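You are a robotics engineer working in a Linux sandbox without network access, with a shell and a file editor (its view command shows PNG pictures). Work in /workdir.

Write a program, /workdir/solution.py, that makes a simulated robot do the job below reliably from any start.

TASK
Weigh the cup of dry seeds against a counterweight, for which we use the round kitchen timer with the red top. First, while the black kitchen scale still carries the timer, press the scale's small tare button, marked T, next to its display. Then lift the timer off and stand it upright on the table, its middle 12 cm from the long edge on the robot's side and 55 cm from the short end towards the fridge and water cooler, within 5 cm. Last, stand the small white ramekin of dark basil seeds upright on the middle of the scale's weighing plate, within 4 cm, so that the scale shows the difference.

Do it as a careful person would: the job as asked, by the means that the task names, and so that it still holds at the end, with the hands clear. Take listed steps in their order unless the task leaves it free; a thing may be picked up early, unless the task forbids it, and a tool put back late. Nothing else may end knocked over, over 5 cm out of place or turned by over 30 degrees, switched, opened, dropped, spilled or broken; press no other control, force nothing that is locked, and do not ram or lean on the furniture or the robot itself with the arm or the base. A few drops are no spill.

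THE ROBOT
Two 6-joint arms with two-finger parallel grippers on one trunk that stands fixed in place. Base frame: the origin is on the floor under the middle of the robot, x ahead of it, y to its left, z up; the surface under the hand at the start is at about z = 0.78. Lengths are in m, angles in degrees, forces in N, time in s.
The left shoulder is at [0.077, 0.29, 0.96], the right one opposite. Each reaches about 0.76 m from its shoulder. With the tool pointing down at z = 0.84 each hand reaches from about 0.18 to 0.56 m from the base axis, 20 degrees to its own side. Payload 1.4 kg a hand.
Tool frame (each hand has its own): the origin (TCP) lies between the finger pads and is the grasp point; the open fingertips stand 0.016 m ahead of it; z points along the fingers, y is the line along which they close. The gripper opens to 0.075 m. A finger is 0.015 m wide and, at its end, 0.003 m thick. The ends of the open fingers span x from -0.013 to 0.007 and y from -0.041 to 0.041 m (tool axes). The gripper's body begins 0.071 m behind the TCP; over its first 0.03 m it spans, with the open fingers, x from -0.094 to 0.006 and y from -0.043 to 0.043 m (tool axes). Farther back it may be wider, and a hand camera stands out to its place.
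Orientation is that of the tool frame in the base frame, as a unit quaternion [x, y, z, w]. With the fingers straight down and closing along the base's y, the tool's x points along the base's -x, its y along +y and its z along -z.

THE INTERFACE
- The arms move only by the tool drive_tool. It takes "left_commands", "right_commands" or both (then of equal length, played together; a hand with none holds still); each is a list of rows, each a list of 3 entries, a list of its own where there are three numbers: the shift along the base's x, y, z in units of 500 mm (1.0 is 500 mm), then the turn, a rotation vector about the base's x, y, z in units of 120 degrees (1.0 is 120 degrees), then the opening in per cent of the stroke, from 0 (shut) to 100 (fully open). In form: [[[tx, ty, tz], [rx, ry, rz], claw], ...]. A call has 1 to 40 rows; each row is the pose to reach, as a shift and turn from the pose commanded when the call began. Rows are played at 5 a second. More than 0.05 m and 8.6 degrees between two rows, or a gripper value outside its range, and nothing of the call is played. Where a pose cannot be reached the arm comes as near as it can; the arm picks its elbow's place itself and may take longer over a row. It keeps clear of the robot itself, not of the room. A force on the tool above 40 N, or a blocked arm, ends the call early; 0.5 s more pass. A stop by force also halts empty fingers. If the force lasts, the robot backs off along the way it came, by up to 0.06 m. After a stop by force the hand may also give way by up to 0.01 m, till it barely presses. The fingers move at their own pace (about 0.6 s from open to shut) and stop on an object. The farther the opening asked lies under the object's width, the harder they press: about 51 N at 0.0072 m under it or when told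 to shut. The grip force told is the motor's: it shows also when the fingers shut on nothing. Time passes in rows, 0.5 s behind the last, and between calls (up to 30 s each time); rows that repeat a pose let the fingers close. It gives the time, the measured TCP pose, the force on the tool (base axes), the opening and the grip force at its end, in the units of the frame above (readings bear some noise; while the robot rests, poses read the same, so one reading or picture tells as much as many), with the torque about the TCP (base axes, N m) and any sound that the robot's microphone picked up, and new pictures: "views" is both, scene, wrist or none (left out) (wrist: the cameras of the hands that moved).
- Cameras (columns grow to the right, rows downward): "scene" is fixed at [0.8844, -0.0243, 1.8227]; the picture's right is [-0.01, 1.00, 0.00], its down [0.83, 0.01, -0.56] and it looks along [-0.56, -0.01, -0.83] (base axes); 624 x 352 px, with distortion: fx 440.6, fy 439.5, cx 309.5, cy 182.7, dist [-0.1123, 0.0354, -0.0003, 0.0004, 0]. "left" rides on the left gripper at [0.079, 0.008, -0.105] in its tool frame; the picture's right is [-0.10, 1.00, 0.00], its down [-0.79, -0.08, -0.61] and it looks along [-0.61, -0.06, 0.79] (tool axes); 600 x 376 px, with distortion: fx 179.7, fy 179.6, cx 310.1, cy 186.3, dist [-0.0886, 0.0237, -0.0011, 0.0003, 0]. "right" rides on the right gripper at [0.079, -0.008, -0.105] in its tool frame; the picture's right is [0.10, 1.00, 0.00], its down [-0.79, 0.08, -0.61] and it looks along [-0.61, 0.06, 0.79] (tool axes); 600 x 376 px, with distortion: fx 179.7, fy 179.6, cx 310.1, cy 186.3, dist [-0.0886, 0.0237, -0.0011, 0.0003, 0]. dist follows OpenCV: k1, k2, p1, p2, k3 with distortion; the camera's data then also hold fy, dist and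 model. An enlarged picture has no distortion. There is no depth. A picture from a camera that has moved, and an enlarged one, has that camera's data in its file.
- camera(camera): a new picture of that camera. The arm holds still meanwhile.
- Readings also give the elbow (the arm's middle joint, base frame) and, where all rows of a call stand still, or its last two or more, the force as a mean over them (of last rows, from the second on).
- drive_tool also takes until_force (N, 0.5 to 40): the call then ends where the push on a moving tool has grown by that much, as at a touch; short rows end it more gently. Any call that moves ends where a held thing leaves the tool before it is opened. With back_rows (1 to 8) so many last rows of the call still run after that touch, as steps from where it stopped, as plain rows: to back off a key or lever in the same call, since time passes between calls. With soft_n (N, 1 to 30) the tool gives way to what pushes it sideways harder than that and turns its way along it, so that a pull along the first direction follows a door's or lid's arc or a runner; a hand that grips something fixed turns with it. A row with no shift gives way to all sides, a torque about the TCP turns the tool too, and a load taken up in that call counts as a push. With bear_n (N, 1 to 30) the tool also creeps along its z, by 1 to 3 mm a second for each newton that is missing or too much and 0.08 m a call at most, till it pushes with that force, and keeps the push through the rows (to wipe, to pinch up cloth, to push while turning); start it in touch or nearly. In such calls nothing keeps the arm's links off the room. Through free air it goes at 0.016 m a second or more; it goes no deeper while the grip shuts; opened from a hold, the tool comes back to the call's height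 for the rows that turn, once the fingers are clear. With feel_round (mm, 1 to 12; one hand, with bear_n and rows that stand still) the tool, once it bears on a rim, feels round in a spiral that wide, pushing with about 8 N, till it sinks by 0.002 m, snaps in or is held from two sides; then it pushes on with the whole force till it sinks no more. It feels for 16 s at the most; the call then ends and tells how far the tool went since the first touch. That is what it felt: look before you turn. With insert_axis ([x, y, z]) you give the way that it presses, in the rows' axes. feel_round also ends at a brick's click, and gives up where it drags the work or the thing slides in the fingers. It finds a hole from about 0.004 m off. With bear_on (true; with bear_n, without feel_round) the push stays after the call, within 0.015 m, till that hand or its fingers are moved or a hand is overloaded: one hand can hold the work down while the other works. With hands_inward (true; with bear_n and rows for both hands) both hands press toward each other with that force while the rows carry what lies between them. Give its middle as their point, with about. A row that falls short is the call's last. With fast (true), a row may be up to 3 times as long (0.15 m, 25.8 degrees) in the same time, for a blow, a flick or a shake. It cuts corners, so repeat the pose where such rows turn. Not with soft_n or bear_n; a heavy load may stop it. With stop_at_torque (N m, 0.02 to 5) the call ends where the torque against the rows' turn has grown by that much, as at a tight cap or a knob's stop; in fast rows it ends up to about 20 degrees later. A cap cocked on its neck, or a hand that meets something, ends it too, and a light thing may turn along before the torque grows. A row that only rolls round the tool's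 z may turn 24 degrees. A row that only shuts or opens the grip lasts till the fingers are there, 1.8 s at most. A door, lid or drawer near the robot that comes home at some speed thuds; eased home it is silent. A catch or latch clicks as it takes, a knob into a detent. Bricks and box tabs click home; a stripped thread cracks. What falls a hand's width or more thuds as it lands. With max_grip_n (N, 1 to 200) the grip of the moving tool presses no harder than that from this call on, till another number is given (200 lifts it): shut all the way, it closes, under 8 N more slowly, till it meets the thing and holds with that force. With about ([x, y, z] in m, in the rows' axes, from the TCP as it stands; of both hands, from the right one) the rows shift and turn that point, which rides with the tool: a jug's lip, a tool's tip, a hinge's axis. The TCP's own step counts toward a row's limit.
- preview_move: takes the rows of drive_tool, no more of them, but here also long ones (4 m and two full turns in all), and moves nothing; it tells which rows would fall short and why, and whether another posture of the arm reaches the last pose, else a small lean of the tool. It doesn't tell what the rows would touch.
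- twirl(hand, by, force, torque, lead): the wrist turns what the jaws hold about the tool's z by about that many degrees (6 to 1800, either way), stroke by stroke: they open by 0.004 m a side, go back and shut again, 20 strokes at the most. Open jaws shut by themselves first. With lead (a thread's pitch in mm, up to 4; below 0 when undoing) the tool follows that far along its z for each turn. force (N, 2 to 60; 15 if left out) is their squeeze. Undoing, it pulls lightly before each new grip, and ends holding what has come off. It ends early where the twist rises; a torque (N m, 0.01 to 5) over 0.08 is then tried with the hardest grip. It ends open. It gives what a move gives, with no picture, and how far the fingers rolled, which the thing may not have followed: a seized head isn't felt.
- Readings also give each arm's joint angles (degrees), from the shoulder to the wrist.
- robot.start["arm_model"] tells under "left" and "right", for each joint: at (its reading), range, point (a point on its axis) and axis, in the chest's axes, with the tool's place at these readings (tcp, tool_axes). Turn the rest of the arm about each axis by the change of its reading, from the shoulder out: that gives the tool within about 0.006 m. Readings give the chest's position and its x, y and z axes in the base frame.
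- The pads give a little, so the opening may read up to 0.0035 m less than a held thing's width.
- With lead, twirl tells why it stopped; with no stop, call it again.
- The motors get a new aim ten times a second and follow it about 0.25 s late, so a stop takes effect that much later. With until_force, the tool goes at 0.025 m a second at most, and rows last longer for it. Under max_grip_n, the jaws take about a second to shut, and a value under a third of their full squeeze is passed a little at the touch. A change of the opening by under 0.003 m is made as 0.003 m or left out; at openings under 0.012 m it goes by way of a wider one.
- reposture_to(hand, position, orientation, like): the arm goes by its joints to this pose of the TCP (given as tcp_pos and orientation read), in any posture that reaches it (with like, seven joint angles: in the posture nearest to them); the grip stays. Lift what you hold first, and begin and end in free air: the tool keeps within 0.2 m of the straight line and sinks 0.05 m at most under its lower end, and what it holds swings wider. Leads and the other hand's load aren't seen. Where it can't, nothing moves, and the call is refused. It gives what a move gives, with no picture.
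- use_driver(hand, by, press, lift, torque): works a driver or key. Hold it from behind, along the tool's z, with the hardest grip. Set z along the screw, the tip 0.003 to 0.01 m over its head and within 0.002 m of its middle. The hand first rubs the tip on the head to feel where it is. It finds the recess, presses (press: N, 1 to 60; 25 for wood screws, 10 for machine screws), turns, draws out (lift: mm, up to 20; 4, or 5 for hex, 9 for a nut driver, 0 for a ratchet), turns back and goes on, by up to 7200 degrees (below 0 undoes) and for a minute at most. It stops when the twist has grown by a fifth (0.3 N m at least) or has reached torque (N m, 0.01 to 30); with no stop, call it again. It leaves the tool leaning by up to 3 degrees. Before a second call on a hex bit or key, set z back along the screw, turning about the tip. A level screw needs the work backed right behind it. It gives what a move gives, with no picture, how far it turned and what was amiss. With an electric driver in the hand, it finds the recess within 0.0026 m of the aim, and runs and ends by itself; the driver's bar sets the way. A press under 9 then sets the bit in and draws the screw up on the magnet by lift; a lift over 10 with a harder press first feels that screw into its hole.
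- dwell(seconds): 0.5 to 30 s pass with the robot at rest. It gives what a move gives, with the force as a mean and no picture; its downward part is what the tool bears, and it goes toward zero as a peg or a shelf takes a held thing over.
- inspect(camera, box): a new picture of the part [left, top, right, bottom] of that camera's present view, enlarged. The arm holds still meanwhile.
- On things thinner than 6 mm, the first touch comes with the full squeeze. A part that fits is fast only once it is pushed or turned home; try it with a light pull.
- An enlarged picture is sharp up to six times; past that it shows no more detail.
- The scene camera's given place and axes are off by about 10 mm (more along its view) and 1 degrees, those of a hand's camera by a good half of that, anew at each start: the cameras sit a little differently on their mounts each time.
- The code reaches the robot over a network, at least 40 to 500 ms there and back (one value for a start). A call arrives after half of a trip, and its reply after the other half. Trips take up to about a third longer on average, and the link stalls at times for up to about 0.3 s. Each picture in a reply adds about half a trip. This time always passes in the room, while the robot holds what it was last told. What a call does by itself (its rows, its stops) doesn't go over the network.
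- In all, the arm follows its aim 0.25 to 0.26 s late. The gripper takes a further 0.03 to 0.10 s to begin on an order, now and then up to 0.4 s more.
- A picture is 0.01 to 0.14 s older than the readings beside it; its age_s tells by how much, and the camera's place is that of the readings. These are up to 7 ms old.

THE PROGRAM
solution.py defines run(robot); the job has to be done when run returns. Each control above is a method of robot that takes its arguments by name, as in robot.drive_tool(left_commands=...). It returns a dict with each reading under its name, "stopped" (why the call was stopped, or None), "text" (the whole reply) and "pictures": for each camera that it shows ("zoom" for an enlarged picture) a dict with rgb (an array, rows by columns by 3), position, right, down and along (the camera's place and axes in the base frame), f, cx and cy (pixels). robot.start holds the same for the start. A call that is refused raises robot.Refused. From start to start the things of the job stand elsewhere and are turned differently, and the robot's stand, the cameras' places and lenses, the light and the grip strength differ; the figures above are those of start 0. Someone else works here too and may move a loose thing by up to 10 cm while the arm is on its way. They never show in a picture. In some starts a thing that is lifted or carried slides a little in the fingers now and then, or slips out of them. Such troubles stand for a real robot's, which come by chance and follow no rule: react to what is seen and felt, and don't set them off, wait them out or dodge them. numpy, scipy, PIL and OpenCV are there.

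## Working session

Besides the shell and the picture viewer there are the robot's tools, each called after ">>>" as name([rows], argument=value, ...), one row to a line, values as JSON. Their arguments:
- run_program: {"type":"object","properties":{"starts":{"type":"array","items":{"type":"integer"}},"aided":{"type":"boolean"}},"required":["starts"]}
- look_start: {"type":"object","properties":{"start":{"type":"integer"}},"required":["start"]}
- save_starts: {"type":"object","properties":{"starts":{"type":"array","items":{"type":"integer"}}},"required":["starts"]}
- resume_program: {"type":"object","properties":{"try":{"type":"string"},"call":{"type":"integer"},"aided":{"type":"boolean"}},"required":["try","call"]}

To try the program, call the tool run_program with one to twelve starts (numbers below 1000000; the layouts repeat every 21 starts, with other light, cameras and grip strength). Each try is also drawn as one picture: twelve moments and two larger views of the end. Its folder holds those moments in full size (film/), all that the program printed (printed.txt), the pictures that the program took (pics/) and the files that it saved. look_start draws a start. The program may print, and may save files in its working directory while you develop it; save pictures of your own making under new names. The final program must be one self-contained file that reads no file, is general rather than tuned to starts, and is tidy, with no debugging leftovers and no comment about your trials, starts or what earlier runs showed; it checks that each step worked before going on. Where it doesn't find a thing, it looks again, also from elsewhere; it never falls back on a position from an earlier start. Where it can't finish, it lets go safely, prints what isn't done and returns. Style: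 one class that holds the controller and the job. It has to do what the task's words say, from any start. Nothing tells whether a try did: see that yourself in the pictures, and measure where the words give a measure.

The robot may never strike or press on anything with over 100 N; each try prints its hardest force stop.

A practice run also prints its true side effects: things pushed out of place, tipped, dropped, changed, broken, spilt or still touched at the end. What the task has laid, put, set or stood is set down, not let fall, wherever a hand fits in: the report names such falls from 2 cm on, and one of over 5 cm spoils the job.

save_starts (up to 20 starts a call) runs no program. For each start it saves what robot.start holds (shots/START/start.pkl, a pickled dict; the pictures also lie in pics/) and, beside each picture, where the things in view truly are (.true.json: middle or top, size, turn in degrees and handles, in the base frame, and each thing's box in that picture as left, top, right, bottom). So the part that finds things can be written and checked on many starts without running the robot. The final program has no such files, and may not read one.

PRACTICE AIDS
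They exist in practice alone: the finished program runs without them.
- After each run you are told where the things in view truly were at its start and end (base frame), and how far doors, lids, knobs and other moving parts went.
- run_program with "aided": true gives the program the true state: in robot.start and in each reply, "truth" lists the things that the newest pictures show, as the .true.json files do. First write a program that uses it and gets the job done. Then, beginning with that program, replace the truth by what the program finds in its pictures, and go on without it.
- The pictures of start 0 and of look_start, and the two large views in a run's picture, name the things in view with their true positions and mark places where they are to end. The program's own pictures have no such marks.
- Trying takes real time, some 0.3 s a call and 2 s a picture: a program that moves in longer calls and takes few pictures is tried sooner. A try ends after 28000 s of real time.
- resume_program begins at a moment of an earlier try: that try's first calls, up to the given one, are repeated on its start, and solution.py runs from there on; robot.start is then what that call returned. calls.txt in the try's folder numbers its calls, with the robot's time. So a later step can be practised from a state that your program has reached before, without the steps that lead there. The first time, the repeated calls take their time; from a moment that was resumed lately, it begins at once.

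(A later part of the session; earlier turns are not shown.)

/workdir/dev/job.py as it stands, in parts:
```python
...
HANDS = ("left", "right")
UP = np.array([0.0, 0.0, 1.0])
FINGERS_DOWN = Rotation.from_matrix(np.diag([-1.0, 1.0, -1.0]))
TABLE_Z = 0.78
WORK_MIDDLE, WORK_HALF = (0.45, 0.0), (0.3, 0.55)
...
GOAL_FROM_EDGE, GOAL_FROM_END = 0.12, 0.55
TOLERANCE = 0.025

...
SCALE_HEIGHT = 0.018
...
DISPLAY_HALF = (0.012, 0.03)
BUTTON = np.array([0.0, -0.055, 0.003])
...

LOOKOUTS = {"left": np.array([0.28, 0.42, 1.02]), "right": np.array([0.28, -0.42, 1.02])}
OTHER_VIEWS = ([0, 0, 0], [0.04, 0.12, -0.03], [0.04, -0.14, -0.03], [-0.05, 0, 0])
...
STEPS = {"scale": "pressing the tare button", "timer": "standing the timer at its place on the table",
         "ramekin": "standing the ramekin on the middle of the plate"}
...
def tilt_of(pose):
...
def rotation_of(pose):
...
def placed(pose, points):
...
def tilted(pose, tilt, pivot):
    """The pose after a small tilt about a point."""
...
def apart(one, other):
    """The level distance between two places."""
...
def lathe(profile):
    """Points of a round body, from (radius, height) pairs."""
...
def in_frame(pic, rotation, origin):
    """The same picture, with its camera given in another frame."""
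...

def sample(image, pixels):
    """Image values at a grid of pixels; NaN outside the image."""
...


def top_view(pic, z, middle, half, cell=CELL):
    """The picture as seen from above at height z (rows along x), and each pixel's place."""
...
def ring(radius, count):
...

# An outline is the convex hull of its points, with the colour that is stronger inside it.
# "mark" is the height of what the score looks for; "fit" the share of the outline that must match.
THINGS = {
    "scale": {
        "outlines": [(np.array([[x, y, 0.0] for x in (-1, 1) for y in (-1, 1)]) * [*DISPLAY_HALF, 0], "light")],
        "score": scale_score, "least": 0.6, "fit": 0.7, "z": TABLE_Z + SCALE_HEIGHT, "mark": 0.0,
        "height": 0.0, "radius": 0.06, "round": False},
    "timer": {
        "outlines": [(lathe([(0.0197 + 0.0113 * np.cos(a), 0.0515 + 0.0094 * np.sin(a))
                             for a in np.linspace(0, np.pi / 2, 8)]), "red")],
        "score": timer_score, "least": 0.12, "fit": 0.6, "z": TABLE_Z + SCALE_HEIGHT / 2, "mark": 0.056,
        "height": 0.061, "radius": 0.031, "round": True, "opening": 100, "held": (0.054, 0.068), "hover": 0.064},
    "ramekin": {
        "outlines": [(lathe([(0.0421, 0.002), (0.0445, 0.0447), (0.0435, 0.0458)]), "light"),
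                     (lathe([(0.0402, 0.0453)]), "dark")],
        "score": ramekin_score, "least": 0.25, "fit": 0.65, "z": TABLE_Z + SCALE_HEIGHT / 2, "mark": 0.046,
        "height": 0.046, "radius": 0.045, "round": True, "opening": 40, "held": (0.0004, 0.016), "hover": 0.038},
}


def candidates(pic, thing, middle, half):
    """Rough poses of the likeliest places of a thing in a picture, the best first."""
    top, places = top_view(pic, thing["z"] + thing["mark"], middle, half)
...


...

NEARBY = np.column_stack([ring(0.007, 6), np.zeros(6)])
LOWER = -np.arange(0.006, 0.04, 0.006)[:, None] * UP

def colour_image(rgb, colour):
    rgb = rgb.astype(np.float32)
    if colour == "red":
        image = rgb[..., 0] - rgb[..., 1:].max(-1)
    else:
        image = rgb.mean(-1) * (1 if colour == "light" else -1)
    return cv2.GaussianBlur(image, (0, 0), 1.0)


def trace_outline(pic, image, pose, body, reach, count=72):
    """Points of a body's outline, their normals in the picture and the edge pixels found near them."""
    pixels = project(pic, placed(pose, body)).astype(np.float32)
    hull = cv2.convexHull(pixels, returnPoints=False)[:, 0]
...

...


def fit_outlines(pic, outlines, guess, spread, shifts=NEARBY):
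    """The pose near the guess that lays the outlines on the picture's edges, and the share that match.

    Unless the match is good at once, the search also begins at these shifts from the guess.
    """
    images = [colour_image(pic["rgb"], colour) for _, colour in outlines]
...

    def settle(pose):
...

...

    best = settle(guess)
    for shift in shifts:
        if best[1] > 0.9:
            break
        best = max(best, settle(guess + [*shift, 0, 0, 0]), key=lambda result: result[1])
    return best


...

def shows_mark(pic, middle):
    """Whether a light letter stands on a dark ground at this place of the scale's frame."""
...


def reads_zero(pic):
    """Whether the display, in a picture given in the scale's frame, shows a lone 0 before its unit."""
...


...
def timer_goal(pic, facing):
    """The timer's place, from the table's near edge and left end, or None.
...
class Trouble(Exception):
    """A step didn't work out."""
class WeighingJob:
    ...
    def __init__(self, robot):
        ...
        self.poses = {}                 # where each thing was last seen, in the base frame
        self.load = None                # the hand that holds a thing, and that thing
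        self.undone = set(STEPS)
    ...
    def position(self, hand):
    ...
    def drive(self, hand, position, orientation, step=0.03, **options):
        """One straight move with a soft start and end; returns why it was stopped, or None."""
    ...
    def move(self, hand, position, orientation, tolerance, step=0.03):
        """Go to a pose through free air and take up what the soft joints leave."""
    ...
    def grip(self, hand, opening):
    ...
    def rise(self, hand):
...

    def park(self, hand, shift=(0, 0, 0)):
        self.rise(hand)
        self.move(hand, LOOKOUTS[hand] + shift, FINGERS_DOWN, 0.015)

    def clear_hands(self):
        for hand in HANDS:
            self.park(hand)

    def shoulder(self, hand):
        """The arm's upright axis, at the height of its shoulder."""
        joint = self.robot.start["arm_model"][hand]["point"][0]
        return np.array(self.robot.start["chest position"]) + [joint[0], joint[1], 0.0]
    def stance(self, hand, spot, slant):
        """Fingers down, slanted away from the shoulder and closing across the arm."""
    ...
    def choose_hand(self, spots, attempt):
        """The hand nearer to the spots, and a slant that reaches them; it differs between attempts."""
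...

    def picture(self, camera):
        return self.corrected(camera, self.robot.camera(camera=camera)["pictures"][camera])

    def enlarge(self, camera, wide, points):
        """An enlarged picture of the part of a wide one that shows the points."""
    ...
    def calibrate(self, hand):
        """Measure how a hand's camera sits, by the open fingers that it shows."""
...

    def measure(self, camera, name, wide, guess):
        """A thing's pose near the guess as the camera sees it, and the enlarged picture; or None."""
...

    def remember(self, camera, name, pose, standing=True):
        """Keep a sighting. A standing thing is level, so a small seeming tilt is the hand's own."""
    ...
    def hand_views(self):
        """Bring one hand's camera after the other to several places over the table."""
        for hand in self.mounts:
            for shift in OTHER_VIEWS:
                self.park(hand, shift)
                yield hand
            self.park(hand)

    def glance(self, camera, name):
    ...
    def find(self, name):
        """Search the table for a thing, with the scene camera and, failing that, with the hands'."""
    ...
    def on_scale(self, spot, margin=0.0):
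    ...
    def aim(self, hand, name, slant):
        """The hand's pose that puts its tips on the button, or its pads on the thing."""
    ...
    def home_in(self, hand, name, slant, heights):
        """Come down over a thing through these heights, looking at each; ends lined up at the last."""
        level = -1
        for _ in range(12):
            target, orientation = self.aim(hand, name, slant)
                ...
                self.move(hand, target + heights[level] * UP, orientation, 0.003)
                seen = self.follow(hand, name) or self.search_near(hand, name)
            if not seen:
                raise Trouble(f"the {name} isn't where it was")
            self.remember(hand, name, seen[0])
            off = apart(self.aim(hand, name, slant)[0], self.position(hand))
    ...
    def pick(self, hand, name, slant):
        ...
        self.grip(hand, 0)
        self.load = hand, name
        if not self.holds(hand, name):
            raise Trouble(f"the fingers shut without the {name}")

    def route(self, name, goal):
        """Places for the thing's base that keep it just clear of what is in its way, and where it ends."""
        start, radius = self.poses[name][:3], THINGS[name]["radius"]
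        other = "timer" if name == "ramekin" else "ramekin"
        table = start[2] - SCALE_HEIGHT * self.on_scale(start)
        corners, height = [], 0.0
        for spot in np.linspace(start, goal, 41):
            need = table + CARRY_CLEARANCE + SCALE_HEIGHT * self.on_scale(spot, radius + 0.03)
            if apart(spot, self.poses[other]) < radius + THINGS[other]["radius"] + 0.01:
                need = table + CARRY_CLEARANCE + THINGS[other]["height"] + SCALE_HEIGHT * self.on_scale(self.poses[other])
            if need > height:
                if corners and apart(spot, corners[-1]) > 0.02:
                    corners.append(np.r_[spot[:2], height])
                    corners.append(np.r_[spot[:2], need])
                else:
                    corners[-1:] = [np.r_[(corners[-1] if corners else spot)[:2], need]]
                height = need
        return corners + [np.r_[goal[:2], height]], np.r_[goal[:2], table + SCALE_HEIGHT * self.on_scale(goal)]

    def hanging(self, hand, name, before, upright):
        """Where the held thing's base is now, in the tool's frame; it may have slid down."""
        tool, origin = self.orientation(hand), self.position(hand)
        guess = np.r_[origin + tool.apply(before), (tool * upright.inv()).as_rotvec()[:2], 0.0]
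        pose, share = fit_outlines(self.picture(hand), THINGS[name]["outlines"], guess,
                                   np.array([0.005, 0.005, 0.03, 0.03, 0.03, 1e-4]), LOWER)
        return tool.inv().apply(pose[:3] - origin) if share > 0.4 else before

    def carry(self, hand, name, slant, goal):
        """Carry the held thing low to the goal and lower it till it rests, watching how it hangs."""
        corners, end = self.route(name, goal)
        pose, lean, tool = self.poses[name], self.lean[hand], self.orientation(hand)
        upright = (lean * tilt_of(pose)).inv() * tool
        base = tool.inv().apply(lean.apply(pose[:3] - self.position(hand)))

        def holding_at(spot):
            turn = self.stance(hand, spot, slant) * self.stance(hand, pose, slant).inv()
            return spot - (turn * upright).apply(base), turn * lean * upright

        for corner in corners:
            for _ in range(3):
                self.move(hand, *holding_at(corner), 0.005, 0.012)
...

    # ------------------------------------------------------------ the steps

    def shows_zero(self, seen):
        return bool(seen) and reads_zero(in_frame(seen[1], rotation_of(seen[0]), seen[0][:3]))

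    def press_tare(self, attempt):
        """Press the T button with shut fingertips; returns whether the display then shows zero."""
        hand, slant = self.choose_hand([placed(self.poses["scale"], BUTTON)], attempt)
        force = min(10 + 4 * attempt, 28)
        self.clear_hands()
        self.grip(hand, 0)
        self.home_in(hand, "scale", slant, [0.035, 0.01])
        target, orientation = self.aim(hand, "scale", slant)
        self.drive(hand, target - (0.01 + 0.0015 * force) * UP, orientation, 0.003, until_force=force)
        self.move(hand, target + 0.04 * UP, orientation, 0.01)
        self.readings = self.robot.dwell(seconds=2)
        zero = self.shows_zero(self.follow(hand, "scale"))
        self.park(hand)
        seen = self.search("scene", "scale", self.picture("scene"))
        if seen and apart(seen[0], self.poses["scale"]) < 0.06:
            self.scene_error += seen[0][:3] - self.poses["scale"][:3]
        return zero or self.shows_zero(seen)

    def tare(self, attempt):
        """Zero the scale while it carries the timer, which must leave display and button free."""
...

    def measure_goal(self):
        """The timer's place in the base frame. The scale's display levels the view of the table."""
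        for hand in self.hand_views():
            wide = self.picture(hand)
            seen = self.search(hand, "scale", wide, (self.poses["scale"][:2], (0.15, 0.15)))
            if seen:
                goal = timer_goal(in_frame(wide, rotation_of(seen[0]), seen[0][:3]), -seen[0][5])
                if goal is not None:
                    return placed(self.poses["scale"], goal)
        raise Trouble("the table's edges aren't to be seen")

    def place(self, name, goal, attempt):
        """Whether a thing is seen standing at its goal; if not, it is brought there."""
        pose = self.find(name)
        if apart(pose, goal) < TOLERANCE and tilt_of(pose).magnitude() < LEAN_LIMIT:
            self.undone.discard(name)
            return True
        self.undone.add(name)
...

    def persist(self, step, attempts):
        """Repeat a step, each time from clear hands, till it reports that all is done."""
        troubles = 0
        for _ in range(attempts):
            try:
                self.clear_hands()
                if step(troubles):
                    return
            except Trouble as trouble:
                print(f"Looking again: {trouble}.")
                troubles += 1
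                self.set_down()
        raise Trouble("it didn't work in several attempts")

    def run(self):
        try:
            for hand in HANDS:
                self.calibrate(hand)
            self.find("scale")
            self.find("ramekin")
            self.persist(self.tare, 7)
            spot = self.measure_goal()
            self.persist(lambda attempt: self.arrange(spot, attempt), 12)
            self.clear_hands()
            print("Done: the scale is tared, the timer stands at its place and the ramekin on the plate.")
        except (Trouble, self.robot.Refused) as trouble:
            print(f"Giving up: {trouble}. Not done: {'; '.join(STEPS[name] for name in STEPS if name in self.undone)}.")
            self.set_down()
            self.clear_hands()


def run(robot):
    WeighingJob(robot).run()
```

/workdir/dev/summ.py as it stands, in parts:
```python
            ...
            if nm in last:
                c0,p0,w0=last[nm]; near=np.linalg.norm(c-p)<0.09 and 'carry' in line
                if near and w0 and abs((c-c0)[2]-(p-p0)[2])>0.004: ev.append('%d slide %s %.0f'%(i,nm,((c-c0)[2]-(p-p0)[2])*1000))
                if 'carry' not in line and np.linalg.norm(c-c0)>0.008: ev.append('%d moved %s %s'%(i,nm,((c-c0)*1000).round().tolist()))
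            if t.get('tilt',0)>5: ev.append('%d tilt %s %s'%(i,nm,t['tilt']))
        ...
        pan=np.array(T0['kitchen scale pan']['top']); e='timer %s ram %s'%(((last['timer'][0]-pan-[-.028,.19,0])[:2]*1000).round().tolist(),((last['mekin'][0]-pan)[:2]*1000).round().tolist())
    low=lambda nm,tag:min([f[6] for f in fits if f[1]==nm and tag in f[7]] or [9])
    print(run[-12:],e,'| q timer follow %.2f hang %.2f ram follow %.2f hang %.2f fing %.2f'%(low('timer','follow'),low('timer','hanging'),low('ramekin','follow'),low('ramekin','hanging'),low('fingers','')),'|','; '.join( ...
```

```bash
cd /workdir/dev && cp job.py job_v2.py && python3 - <<'E'
s=open('job.py').read()
def rep(a,b):
    global s
    assert s.count(a)==1,(s.count(a),a)
    s=s.replace(a,b)
def between(a,b,new):
    global s
    i=s.index(a); j=s.index(b,i)
    s=s[:i]+new+s[j:]

rep('TOLERANCE = 0.025','TOLERANCE = 0.022')
between('LOOKOUTS = ','STEPS = ','''# A hand looks over the table from its lookout, and waits at its side, out of the scene camera's way.
LOOKOUTS = {"left": np.array([0.28, 0.42, 1.02]), "right": np.array([0.28, -0.42, 1.02])}
SIDES = {"left": np.array([0.07, 0.55, 1.01]), "right": np.array([0.07, -0.55, 1.01])}
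OTHER_VIEWS = ([0, 0, 0], [-0.03, -0.04, 0], [0.04, -0.14, -0.03], [0.04, 0.12, -0.03])
TRAVEL_Z = 0.915                                # the fingertips pass over the timer on the scale
WRIST_REACH = 0.515
CARRY_CLEARANCE = 0.016
EMPTY = 0.0004                                  # the opening of fingers that are shut on nothing
LEAN_LIMIT = 0.14                               # a greater seeming tilt is the thing's, not the hand's

''')
between('# An outline is the convex','def candidates','''# An outline is the convex hull of its points, with the colour that is stronger inside it.
# "mark" is the height of what the score looks for, "least" the lowest score worth a closer look.
DISPLAY = np.array([[x, y, 0.0] for x in (-1, 1) for y in (-1, 1)]) * [*DISPLAY_HALF, 0]
TIMER_TOP = lathe([(0.0197 + 0.0113 * np.cos(a), 0.0515 + 0.0094 * np.sin(a)) for a in np.linspace(0, np.pi / 2, 8)])
RAMEKIN_BODY = lathe([(0.0424, 0.002), (0.0448, 0.045), (0.0438, 0.046)])
RAMEKIN_MOUTH = lathe([(0.0405, 0.0456)])
THINGS = {
    "scale": {
        "outlines": [(DISPLAY, "glow")], "score": scale_score, "least": 0.6,
        "z": TABLE_Z + SCALE_HEIGHT, "mark": 0.0, "height": 0.0, "radius": 0.06},
    "timer": {
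        "outlines": [(TIMER_TOP, "red")], "score": timer_score, "least": 0.12,
        "z": TABLE_Z + SCALE_HEIGHT / 2, "mark": 0.056, "height": 0.061, "radius": 0.031,
        "opening": 100, "held": (0.054, 0.068), "hover": 0.064},
    "ramekin": {
        "outlines": [(RAMEKIN_BODY, "light"), (RAMEKIN_MOUTH, "dark")], "score": ramekin_score, "least": 0.25,
        "z": TABLE_Z + SCALE_HEIGHT / 2, "mark": 0.046, "height": 0.046, "radius": 0.045,
        "opening": 40, "held": (EMPTY, 0.016), "hover": 0.038},
}


''')
between('NEARBY = ','def trace_outline','''def colour_image(rgb, colour):
    rgb = rgb.astype(np.float32)
    if colour == "red":
        image = rgb[..., 0] - rgb[..., 1:].max(-1)
    elif colour == "glow":                      # linear light, in which blur doesn't widen a bright patch
        image = 175 * (rgb.mean(-1) / 255) ** 2.2
    else:
        image = rgb.mean(-1) * (1 if colour == "light" else -1)
    return cv2.GaussianBlur(image, (0, 0), 1.0)


''')
rep('''def fit_outlines(pic, outlines, guess, spread, shifts=NEARBY):
    """The pose near the guess that lays the outlines on the picture's edges, and the share that match.

    Unless the match is good at once, the search also begins at these shifts from the guess.
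    """''','''def fit_outlines(pic, outlines, guess, spread, restarts=6):
    """The pose near the guess that lays the outlines on the picture's edges, and the share that match.

    Unless the match is good at once, the search begins again at so many places round the guess.
    """''')
rep('''    for shift in shifts:
        if best[1] > 0.9:
            break
        best = max(best, settle(guess + [*shift, 0, 0, 0]), key''','''    for shift in ring(0.007, restarts):
        if best[1] > 0.9:
            break
        best = max(best, settle(guess + [*shift, 0, 0, 0, 0]), key''')
between('def shows_mark','def reads_zero','''def shows_mark(pic):
    """Whether the button, in a picture given in the scale's frame, bears a light T."""
    patch = top_view(pic, BUTTON[2], BUTTON[:2], (0.009, 0.009), 0.0004)[0].mean(-1)
    letter = np.zeros((33, 33), np.float32)
    letter[5:28, 14:19] = letter[23:28, 7:26] = 1
    match = cv2.matchTemplate(np.nan_to_num(patch), cv2.GaussianBlur(letter, (0, 0), 1.2), cv2.TM_CCOEFF_NORMED)
    return bool(match.max() > 0.6)


''')
rep("# the hand that holds a thing, and that thing","# the hand that holds a thing, that thing and where it was taken")
between('    def park(self','    def shoulder','''    def park(self, hand, shift=(0, 0, 0)):
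        self.rise(hand)
        self.move(hand, LOOKOUTS[hand] + shift, FINGERS_DOWN, 0.015)

    def clear_hands(self):
        for hand, side in SIDES.items():
            if apart(self.position(hand), side) > 0.04:
                self.park(hand)
                self.move(hand, side, self.stance(hand, side, 0), 0.025)

''')
rep('''    def picture(self, camera):
        return''','''    def picture(self, camera):
        if camera == "scene":
            self.clear_hands()
        return''')
between('    def measure(self','    def remember','''    def measure(self, camera, name, wide, guess, slack, least):
        """A thing's pose near the guess as the camera sees it, and the enlarged picture.

        Slack is how far its tilt may differ. None, unless the least share of its outline matches.
        """
        thing = THINGS[name]
        span = lathe([(thing["radius"] + 0.02, z) for z in (0.0, 1.15 * thing["height"])])
        close = self.enlarge(camera, wide, placed(guess, span))
        spread = np.array([0.03, 0.03, 0.02, slack, slack, 0.2 if name == "scale" else 1e-4])
        pose, share = fit_outlines(close, thing["outlines"], guess, spread)
        return (pose, close) if share >= least and tilt_of(pose).magnitude() < 0.7 else None

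    def search(self, camera, name, wide, area=(WORK_MIDDLE, WORK_HALF)):
        """Measure the first of a picture's likely places that shows the thing."""
        for guess in candidates(wide, THINGS[name], *area):
            seen = self.measure(camera, name, wide, guess, 0.03 if camera == "scene" else 0.05, 0.77)
            if seen and (name != "scale" or shows_mark(own_view(*seen))):
                return seen
        return None

    def search_near(self, hand, name):
        return self.search(hand, name, self.picture(hand), (self.poses[name][:2], (0.15, 0.15)))

    def follow(self, hand, name, slack=0.05, least=0.68):
        """Measure a thing where the hand's camera should see it."""
        guess = tilted(self.poses[name], self.lean[hand], self.position(hand))
        return self.measure(hand, name, self.picture(hand), guess, slack, least)

''')
rep('''def sample(image''','''def own_view(pose, pic):
    """The picture in the frame of the thing that has this pose."""
    return in_frame(pic, rotation_of(pose), pose[:3])


def sample(image''')
rep('''        for hand in self.mounts:
            for shift in OTHER_VIEWS:
                self.park(hand, shift)
                yield hand
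            self.park(hand)
''','''        for hand in HANDS:
            for shift in OTHER_VIEWS:
                self.park(hand, shift)
                yield hand
            self.clear_hands()
''')
rep('''        level = -1
        for _ in range(12):''','''        self.park(hand)
        level = -1
        for _ in range(12):''')
rep('''            seen = self.follow(hand, name)
            if not seen:
                raise Trouble(f"the {name} isn't where it was")
            self.remember(hand, name, seen[0], standing=False)''','''            seen = self.follow(hand, name, 0.01, 0.45)
            if not seen:
                raise Trouble(f"the {name} isn't where it was")
            self.remember(hand, name, seen[0], standing=False)''')
rep("self.load = hand, name\n","self.load = hand, name, self.position(hand)\n")
between('    def route(self','    # ------------------------------------------------------------ the steps','''    def route(self, name, goal):
        """Places for the thing's base on its way to the goal, just clear of what lies under it."""
        start, radius = self.poses[name], THINGS[name]["radius"]
        other = "timer" if name == "ramekin" else "ramekin"
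        tilt = tilt_of(start).magnitude()
        table = start[2] - (radius * np.sin(tilt) if tilt > LEAN_LIMIT else SCALE_HEIGHT * self.on_scale(start, 0.015))
        corners, height = [], 0.0
        for spot in np.linspace(start[:3], goal, 41):
            under = SCALE_HEIGHT * self.on_scale(spot, radius + 0.03)
            if apart(spot, self.poses[other]) < radius + THINGS[other]["radius"] + 0.01:
                under = THINGS[other]["height"] + SCALE_HEIGHT * self.on_scale(self.poses[other], 0.015)
            need = table + under + CARRY_CLEARANCE
            if need > height:
                if corners and apart(spot, corners[-1]) > 0.02:
                    corners += [np.r_[spot[:2], height], np.r_[spot[:2], need]]
                else:
                    corners[-1:] = [np.r_[(corners[-1] if corners else spot)[:2], need]]
                height = need
        return corners + [np.r_[goal[:2], height]]

    def hanging(self, hand, name, upright, guess):
        """The held thing's pose, and how well it matches, in a frame that is level when the tool is upright."""
        pic = in_frame(self.picture(hand), self.orientation(hand) * upright.inv(), self.position(hand))
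        return fit_outlines(pic, THINGS[name]["outlines"], guess, np.array([0.005, 0.005, 0.01, 0.01, 0.01, 1e-4]), 0)

    def carry(self, hand, name, slant, goal):
        """Carry the held thing low to just over the goal, watching that it doesn't slide in the fingers."""
        pose, lean = self.poses[name], self.lean[hand]
        upright = (lean * tilt_of(pose)).inv() * self.orientation(hand)
        base = tilt_of(pose).inv().apply(pose[:3] - self.position(hand))
        taken, match = self.hanging(hand, name, upright, np.r_[base, 0, 0, 0])
        for count, corner in enumerate(self.route(name, goal)):
            if count:
                now, share = self.hanging(hand, name, upright, taken)
                if np.linalg.norm(now[:3] - taken[:3]) > 0.007 or share < 0.55 * match:
                    raise Trouble(f"the {name} has slid in the fingers")
            turn = self.stance(hand, corner, slant) * self.stance(hand, pose, slant).inv()
            self.move(hand, corner - turn.apply(base), turn * lean * upright, 0.005, 0.012)
            if not self.holds(hand, name):
                raise Trouble(f"the {name} slipped out of the fingers")

    def touch_down(self, hand):
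        """Lower what is held till it sinks no more; returns False if nothing was there to bear it."""
        for count in range(8):
            if self.readings[f"{hand}_width"] <= EMPTY:
                return True
            before = self.position(hand)
            lower = np.r_[before[:2], max(before[2] - 0.05, TABLE_Z - 0.012)]
            self.drive(hand, lower, self.orientation(hand), 0.004, until_force=8)
            if count and before[2] - self.position(hand)[2] < 0.002:
                break
        return self.position(hand)[2] > TABLE_Z + 0.003

    def set_down(self):
        """Stand whatever is held on what lies under it, or else where it was taken, and let go."""
        if self.load:
            hand, name, taken_at = self.load
            if not self.touch_down(hand):
                self.rise(hand)
                self.move(hand, np.r_[taken_at[:2], TRAVEL_Z], self.orientation(hand), 0.008, 0.012)
                self.touch_down(hand)
            self.grip(hand, THINGS[name]["opening"])
            self.load = None

    def bring(self, name, goal, attempt):
        """Stand a thing at the goal. A small offset between where it was seen and taken is the arm's own."""
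        self.clear_hands()
        seen = self.poses[name]
        hand, slant = self.choose_hand([seen, goal], attempt)
        self.pick(hand, name, slant)
        if apart(self.poses[name], seen) < 0.03:
            goal = goal + self.poses[name][:3] - seen[:3]
        self.carry(hand, name, slant, goal)
        self.set_down()

''')
between('    def shows_zero','    def tare(self','''    def press_tare(self, attempt):
        """Press the T button with shut fingertips; returns whether it took."""
        hand, slant = self.choose_hand([placed(self.poses["scale"], BUTTON)], attempt)
        force = min(10 + 4 * attempt, 28)
        self.clear_hands()
        self.grip(hand, 0)
        self.home_in(hand, "scale", slant, [0.035, 0.01])
        target, orientation = self.aim(hand, "scale", slant)
        self.drive(hand, target - (0.01 + 0.0015 * force) * UP, orientation, 0.003, until_force=force)
        clicked = "click" in str(self.readings.get("heard"))
        self.move(hand, target + 0.04 * UP, orientation, 0.01)
        self.readings = self.robot.dwell(seconds=2)
        near, far = self.follow(hand, "scale"), self.search("scene", "scale", self.picture("scene"))
        if far and apart(far[0], self.poses["scale"]) < 0.06:
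            self.scene_error += far[0][:3] - self.poses["scale"][:3]
        # Where the display can't be read after several presses, the button's click has to do.
        return any(seen and reads_zero(own_view(*seen)) for seen in (near, far)) or (clicked and attempt > 2)

''')
between('    def measure_goal','    def place(self','''    def measure_goal(self):
        """The timer's place in the base frame, from two views that agree. The display levels each view."""
        goals = []
        for hand in self.hand_views():
            wide = self.picture(hand)
            seen = self.search(hand, "scale", wide, (self.poses["scale"][:2], (0.15, 0.15)))
            goal = timer_goal(own_view(seen[0], wide), -seen[0][5]) if seen else None
            if goal is not None:
                goals.append(placed(self.poses["scale"], goal))
                for earlier in goals[:-1]:
                    if apart(earlier, goals[-1]) < 0.02:
                        return (earlier + goals[-1]) / 2
        if not goals:
            raise Trouble("the table's edges aren't to be seen")
        return goals[0]

''')
between('    def persist(self','def run(robot)','''    def persist(self, step, attempts):
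        """Repeat a step, each time with empty hands, till it reports that all is done."""
        troubles = 0
        for _ in range(attempts):
            try:
                if step(troubles):
                    return
            except Trouble as trouble:
                print(f"Looking again: {trouble}.")
                troubles += 1
                self.set_down()
        raise Trouble("it didn't work in several attempts")

    def give_up(self, trouble):
        print(f"Giving up: {trouble}.")
        for name in STEPS:
            if name in self.undone:
                print(f"Not done: {STEPS[name]}.")
        for way_out in (self.set_down, self.clear_hands):
            try:
                way_out()
            except (Trouble, self.robot.Refused) as hindrance:
                print(f"The hands couldn't be cleared: {hindrance}.")
                return

    def run(self):
        try:
            for hand in HANDS:
                self.calibrate(hand)
            self.find("scale")
            self.find("ramekin")
            self.persist(self.tare, 8)
            spot = self.measure_goal()
            self.persist(lambda attempt: self.arrange(spot, attempt), 16)
            self.clear_hands()
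            print("Done: the scale is tared, the timer stands at its place and the ramekin on the plate.")
        except (Trouble, self.robot.Refused) as trouble:
            self.give_up(trouble)


''')
open('job.py','w').write(s)
E
python3 -c "import job"; python3 - <<'E'
import pickle
log,f=pickle.load(open('/workdir/runs/007_start4/log.pkl','rb')); print(log[26][2].keys(), log[26][2].get('heard'))
E
cd .. && cat dev/job.py dev/footer.py > solution.py
```

```text
dict_keys(['stopped', 'text', 'time', 'left_tcp_pos', 'left_orientation', 'left_wrist_force', 'left_wrist_torque', 'left_width', 'left_grasp_force', 'left_joint angles', 'left_elbow', 'right_tcp_pos', 'right_orientation', 'right_wrist_force', 'right_wrist_torque', 'right_width', 'right_grasp_force', 'right_joint angles', 'right_elbow', "right joints allow a turn about the tool's z of", 'chest position', 'chest axes', 'heard', 'stopped in row 10 (right hand)', 'truth', 'pictures']) click
```

```bash
cd /workdir/dev && python3 - <<'E'
s=open('summ.py').read()
s=s.replace("and 'carry' in line","and ('carry' in line or 'touch_down' in line)").replace("if 'carry' not in line and","if 'carry' not in line and 'touch_down' not in line and")
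s=s.replace("    low=lambda","""    hs=[]
    for f in fits:
        if 'hanging' in f[7]:
            if not f[3][3:].any(): hs.append('| %s %.0f q%.2f'%(f[1][:3],np.linalg.norm(f[5][:3]-f[3][:3])*1000,f[6]))
            else: hs.append('%.1f q%.2f'%(np.linalg.norm(f[5][:3]-f[3][:3])*1000,f[6]))
    ev.append('\\n      hang '+' '.join(hs)+'\\n      goals '+' '.join(re.findall(r'timer_goal=(\\[.*?\\]|None)','\\n'.join(L)))+' calls %d t %.0f'%(len(log),[r['time'] for n,k,r in log if 'time' in r][-1]))
    low=lambda""")
open('summ.py','w').write(s)
E
```

```text
(no output)
```

>>> run_program(starts=[5,3,18,1019,9,16], aided=true)

```text
start 5: the program ran to its end; ended at 670 s after 526 calls; force stops 0; side effects: seed dish tipped; picture: runs/009_start5/film.png
truly, at the start (base frame, m): kitchen scale tare button middle [0.399, -0.085, 0.799], slid to -0.0 (shut 0.0, open 0.002); kitchen timer middle [0.503, -0.03, 0.815], turned -90.0 degrees; table front strip top [0.475, -0.05, 0.78], turned -90.0 degrees; ramekin middle [0.448, -0.268, 0.803], turned -14.0 degrees; kitchen scale pan top [0.503, -0.03, 0.798], turned -90.0 degrees; dial middle [0.503, -0.03, 0.846], turned to 0.0 degrees (shut 0.0, open 355.0); kitchen scale middle [0.485, -0.03, 0.789], turned -90.0 degrees
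truly, at the end (base frame, m): kitchen scale tare button middle [0.399, -0.085, 0.799], slid to -0.0 (shut 0.0, open 0.002); kitchen timer middle [0.465, -0.084, 0.815], turned -91.0 degrees; table front strip top [0.475, -0.05, 0.78], turned -90.0 degrees; ramekin middle [0.518, -0.048, 0.844], turned -53.0 degrees; kitchen scale pan top [0.503, -0.03, 0.798], turned -90.0 degrees
truly, parts that move: kitchen scale tare button slides from 0 (shut) to 2 (open) mm: -0 at the start, -0 to 0.3 on the way, -0 at the end; dial turns from 0 (shut) to 355 (open) degrees: 0 at the start, 0 to 0.1 on the way, 0.1 at the end
Looking again: the ramekin isn't to be seen standing.
Looking again: the ramekin isn't to be seen standing.
Looking again: the ramekin isn't to be seen standing.
Looking again: the ramekin isn't to be seen standing.
Looking again: the ramekin isn't to be seen standing.
Looking again: the ramekin isn't to be seen standing.
Looking again: the ramekin isn't to be seen standing.
Looking again: the ramekin isn't to be seen standing.
Looking again: the ramekin isn't to be seen standing.
Looking again: the ramekin isn't to be seen standing.
Looking again: the ramekin isn't to be seen standing.
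Looking again: the ramekin isn't to be seen standing.
Looking again: the ramekin isn't to be seen standing.
Looking again: the ramekin isn't to be seen standing.
Giving up: it didn't work in several attempts.
Not done: standing the ramekin on the middle of the plate.

start 3: the program ran to its end; ended at 174 s after 123 calls; force stops 0; side effects: none; picture: runs/009_start3/film.png
truly, at the start (base frame, m): kitchen scale tare button middle [0.299, -0.085, 0.799], slid to -0.0 (shut 0.0, open 0.002); kitchen timer middle [0.403, -0.03, 0.815], turned -90.0 degrees; table front strip top [0.375, -0.05, 0.78], turned -90.0 degrees; ramekin middle [0.447, -0.234, 0.803], turned -24.0 degrees; kitchen scale pan top [0.403, -0.03, 0.798], turned -90.0 degrees; dial middle [0.403, -0.03, 0.846], turned to 0.0 degrees (shut 0.0, open 355.0); kitchen scale middle [0.385, -0.03, 0.789], turned -90.0 degrees; artificial flower bunch middle [0.644, -0.243, 0.877], turned -90.0 degrees; woven flower basket middle [0.657, -0.235, 0.826], turned -90.0 degrees; clear plastic tub middle [0.65, -0.05, 0.812], turned -88.0 degrees; coconut jelly middle [0.649, -0.05, 0.79]
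truly, at the end (base frame, m): kitchen scale tare button middle [0.299, -0.085, 0.799], slid to -0.0 (shut 0.0, open 0.002); kitchen timer middle [0.368, 0.145, 0.797], turned -72.0 degrees; table front strip top [0.375, -0.05, 0.78], turned -90.0 degrees; ramekin middle [0.409, -0.027, 0.821], turned -1.0 degrees; kitchen scale pan top [0.403, -0.03, 0.798], turned -90.0 degrees
truly, parts that move: kitchen scale tare button slides from 0 (shut) to 2 (open) mm: -0 at the start, -0 to 0.3 on the way, -0 at the end; dial turns from 0 (shut) to 355 (open) degrees: 0 at the start, 0 to 0 on the way, 0 at the end
Done: the scale is tared, the timer stands at its place and the ramekin on the plate.

start 18: the program ran to its end; ended at 197 s after 129 calls; force stops 0; side effects: none; picture: runs/009_start18/film.png
truly, at the start (base frame, m): kitchen scale tare button middle [0.349, -0.135, 0.799], slid to -0.0 (shut 0.0, open 0.002); kitchen timer middle [0.453, -0.08, 0.815], turned -90.0 degrees; table front strip top [0.425, -0.1, 0.78], turned -90.0 degrees; ramekin middle [0.493, -0.266, 0.803], turned -22.0 degrees; kitchen scale pan top [0.453, -0.08, 0.798], turned -90.0 degrees; dial middle [0.453, -0.08, 0.846], turned to 0.0 degrees (shut 0.0, open 355.0); kitchen scale middle [0.435, -0.08, 0.789], turned -90.0 degrees; artificial flower bunch middle [0.694, -0.293, 0.877], turned -90.0 degrees; woven flower basket middle [0.707, -0.285, 0.826], turned -90.0 degrees; clear plastic tub middle [0.7, -0.1, 0.812], turned -88.0 degrees; coconut jelly middle [0.699, -0.1, 0.79]
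truly, at the end (base frame, m): kitchen scale tare button middle [0.349, -0.135, 0.799], slid to -0.0 (shut 0.0, open 0.002); kitchen timer middle [0.42, 0.099, 0.797], turned -70.0 degrees; table front strip top [0.425, -0.1, 0.78], turned -90.0 degrees; ramekin middle [0.454, -0.094, 0.821], turned 0.0 degrees; kitchen scale pan top [0.453, -0.08, 0.798], turned -90.0 degrees
truly, parts that move: kitchen scale tare button slides from 0 (shut) to 2 (open) mm: -0 at the start, -0 to 0.6 on the way, -0 at the end; dial turns from 0 (shut) to 355 (open) degrees: 0 at the start, 0 to 0 on the way, 0 at the end
Done: the scale is tared, the timer stands at its place and the ramekin on the plate.

start 1019: the program ran to its end; ended at 299 s after 201 calls; force stops 0; side effects: none; picture: runs/009_start1019/film.png
truly, at the start (base frame, m): kitchen scale tare button middle [0.399, -0.085, 0.799], slid to -0.0 (shut 0.0, open 0.002); kitchen timer middle [0.503, -0.03, 0.815], turned -90.0 degrees; table front strip top [0.475, -0.05, 0.78], turned -90.0 degrees; ramekin middle [0.501, -0.204, 0.803], turned 164.0 degrees; kitchen scale pan top [0.503, -0.03, 0.798], turned -90.0 degrees; dial middle [0.503, -0.03, 0.846], turned to 0.0 degrees (shut 0.0, open 355.0); kitchen scale middle [0.485, -0.03, 0.789], turned -90.0 degrees
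truly, at the end (base frame, m): kitchen scale tare button middle [0.399, -0.085, 0.799], slid to -0.0 (shut 0.0, open 0.002); kitchen timer middle [0.475, 0.148, 0.797], turned -79.0 degrees; table front strip top [0.475, -0.05, 0.78], turned -90.0 degrees; ramekin middle [0.508, -0.033, 0.821], turned -179.0 degrees; kitchen scale pan top [0.503, -0.03, 0.798], turned -90.0 degrees
truly, parts that move: kitchen scale tare button slides from 0 (shut) to 2 (open) mm: -0 at the start, -0 to 1.3 on the way, -0 at the end; dial turns from 0 (shut) to 355 (open) degrees: 0 at the start, 0 to 0.2 on the way, 0.2 at the end
Looking again: the display doesn't show zero.
Looking again: the fingers didn't get round the timer.
Done: the scale is tared, the timer stands at its place and the ramekin on the plate.

start 9: the program ran to its end; ended at 216 s after 170 calls; force stops 0; side effects: none; picture: runs/009_start9/film.png
truly, at the start (base frame, m): kitchen scale tare button middle [0.299, -0.085, 0.799], slid to -0.0 (shut 0.0, open 0.002); kitchen timer middle [0.403, -0.03, 0.815], turned -90.0 degrees; table front strip top [0.375, -0.05, 0.78], turned -90.0 degrees; ramekin middle [0.372, -0.2, 0.803], turned -148.0 degrees; kitchen scale pan top [0.403, -0.03, 0.798], turned -90.0 degrees; dial middle [0.403, -0.03, 0.846], turned to 0.0 degrees (shut 0.0, open 355.0); kitchen scale middle [0.385, -0.03, 0.789], turned -90.0 degrees; artificial flower bunch middle [0.644, -0.243, 0.877], turned -90.0 degrees; woven flower basket middle [0.657, -0.235, 0.826], turned -90.0 degrees; clear plastic tub middle [0.65, -0.05, 0.812], turned -88.0 degrees; coconut jelly middle [0.649, -0.05, 0.79]; glass mug middle [0.612, 0.382, 0.846], turned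 110.0 degrees
truly, at the end (base frame, m): kitchen scale tare button middle [0.299, -0.085, 0.799], slid to -0.0 (shut 0.0, open 0.002); kitchen timer middle [0.367, 0.169, 0.797], turned -66.0 degrees; table front strip top [0.375, -0.05, 0.78], turned -90.0 degrees; ramekin middle [0.412, -0.023, 0.821], turned -144.0 degrees; kitchen scale pan top [0.403, -0.03, 0.798], turned -90.0 degrees
truly, parts that move: kitchen scale tare button slides from 0 (shut) to 2 (open) mm: -0 at the start, -0 to 1 on the way, -0 at the end; dial turns from 0 (shut) to 355 (open) degrees: 0 at the start, 0 to 0 on the way, 0 at the end
Looking again: the ramekin has slid in the fingers.
Done: the scale is tared, the timer stands at its place and the ramekin on the plate.

start 16: the program ran to its end; ended at 185 s after 124 calls; force stops 0; side effects: none; picture: runs/009_start16/film.png
truly, at the start (base frame, m): kitchen scale tare button middle [0.349, -0.085, 0.799], slid to -0.0 (shut 0.0, open 0.002); kitchen timer middle [0.453, -0.03, 0.815], turned -90.0 degrees; table front strip top [0.425, -0.05, 0.78], turned -90.0 degrees; ramekin middle [0.493, -0.259, 0.803], turned 72.0 degrees; kitchen scale pan top [0.453, -0.03, 0.798], turned -90.0 degrees; dial middle [0.453, -0.03, 0.846], turned to 0.0 degrees (shut 0.0, open 355.0); kitchen scale middle [0.435, -0.03, 0.789], turned -90.0 degrees; artificial flower bunch middle [0.694, -0.243, 0.877], turned -90.0 degrees; woven flower basket middle [0.707, -0.235, 0.826], turned -90.0 degrees; clear plastic tub middle [0.7, -0.05, 0.812], turned -88.0 degrees
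truly, at the end (base frame, m): kitchen scale tare button middle [0.349, -0.085, 0.799], slid to -0.0 (shut 0.0, open 0.002); kitchen timer middle [0.418, 0.149, 0.797], turned -69.0 degrees; table front strip top [0.425, -0.05, 0.78], turned -90.0 degrees; ramekin middle [0.464, -0.041, 0.821], turned 95.0 degrees; kitchen scale pan top [0.453, -0.03, 0.798], turned -90.0 degrees
truly, parts that move: kitchen scale tare button slides from 0 (shut) to 2 (open) mm: -0 at the start, -0 to 0.9 on the way, -0 at the end; dial turns from 0 (shut) to 355 (open) degrees: 0 at the start, 0 to 0 on the way, 0 at the end
Done: the scale is tared, the timer stands at its place and the ramekin on the plate.
```

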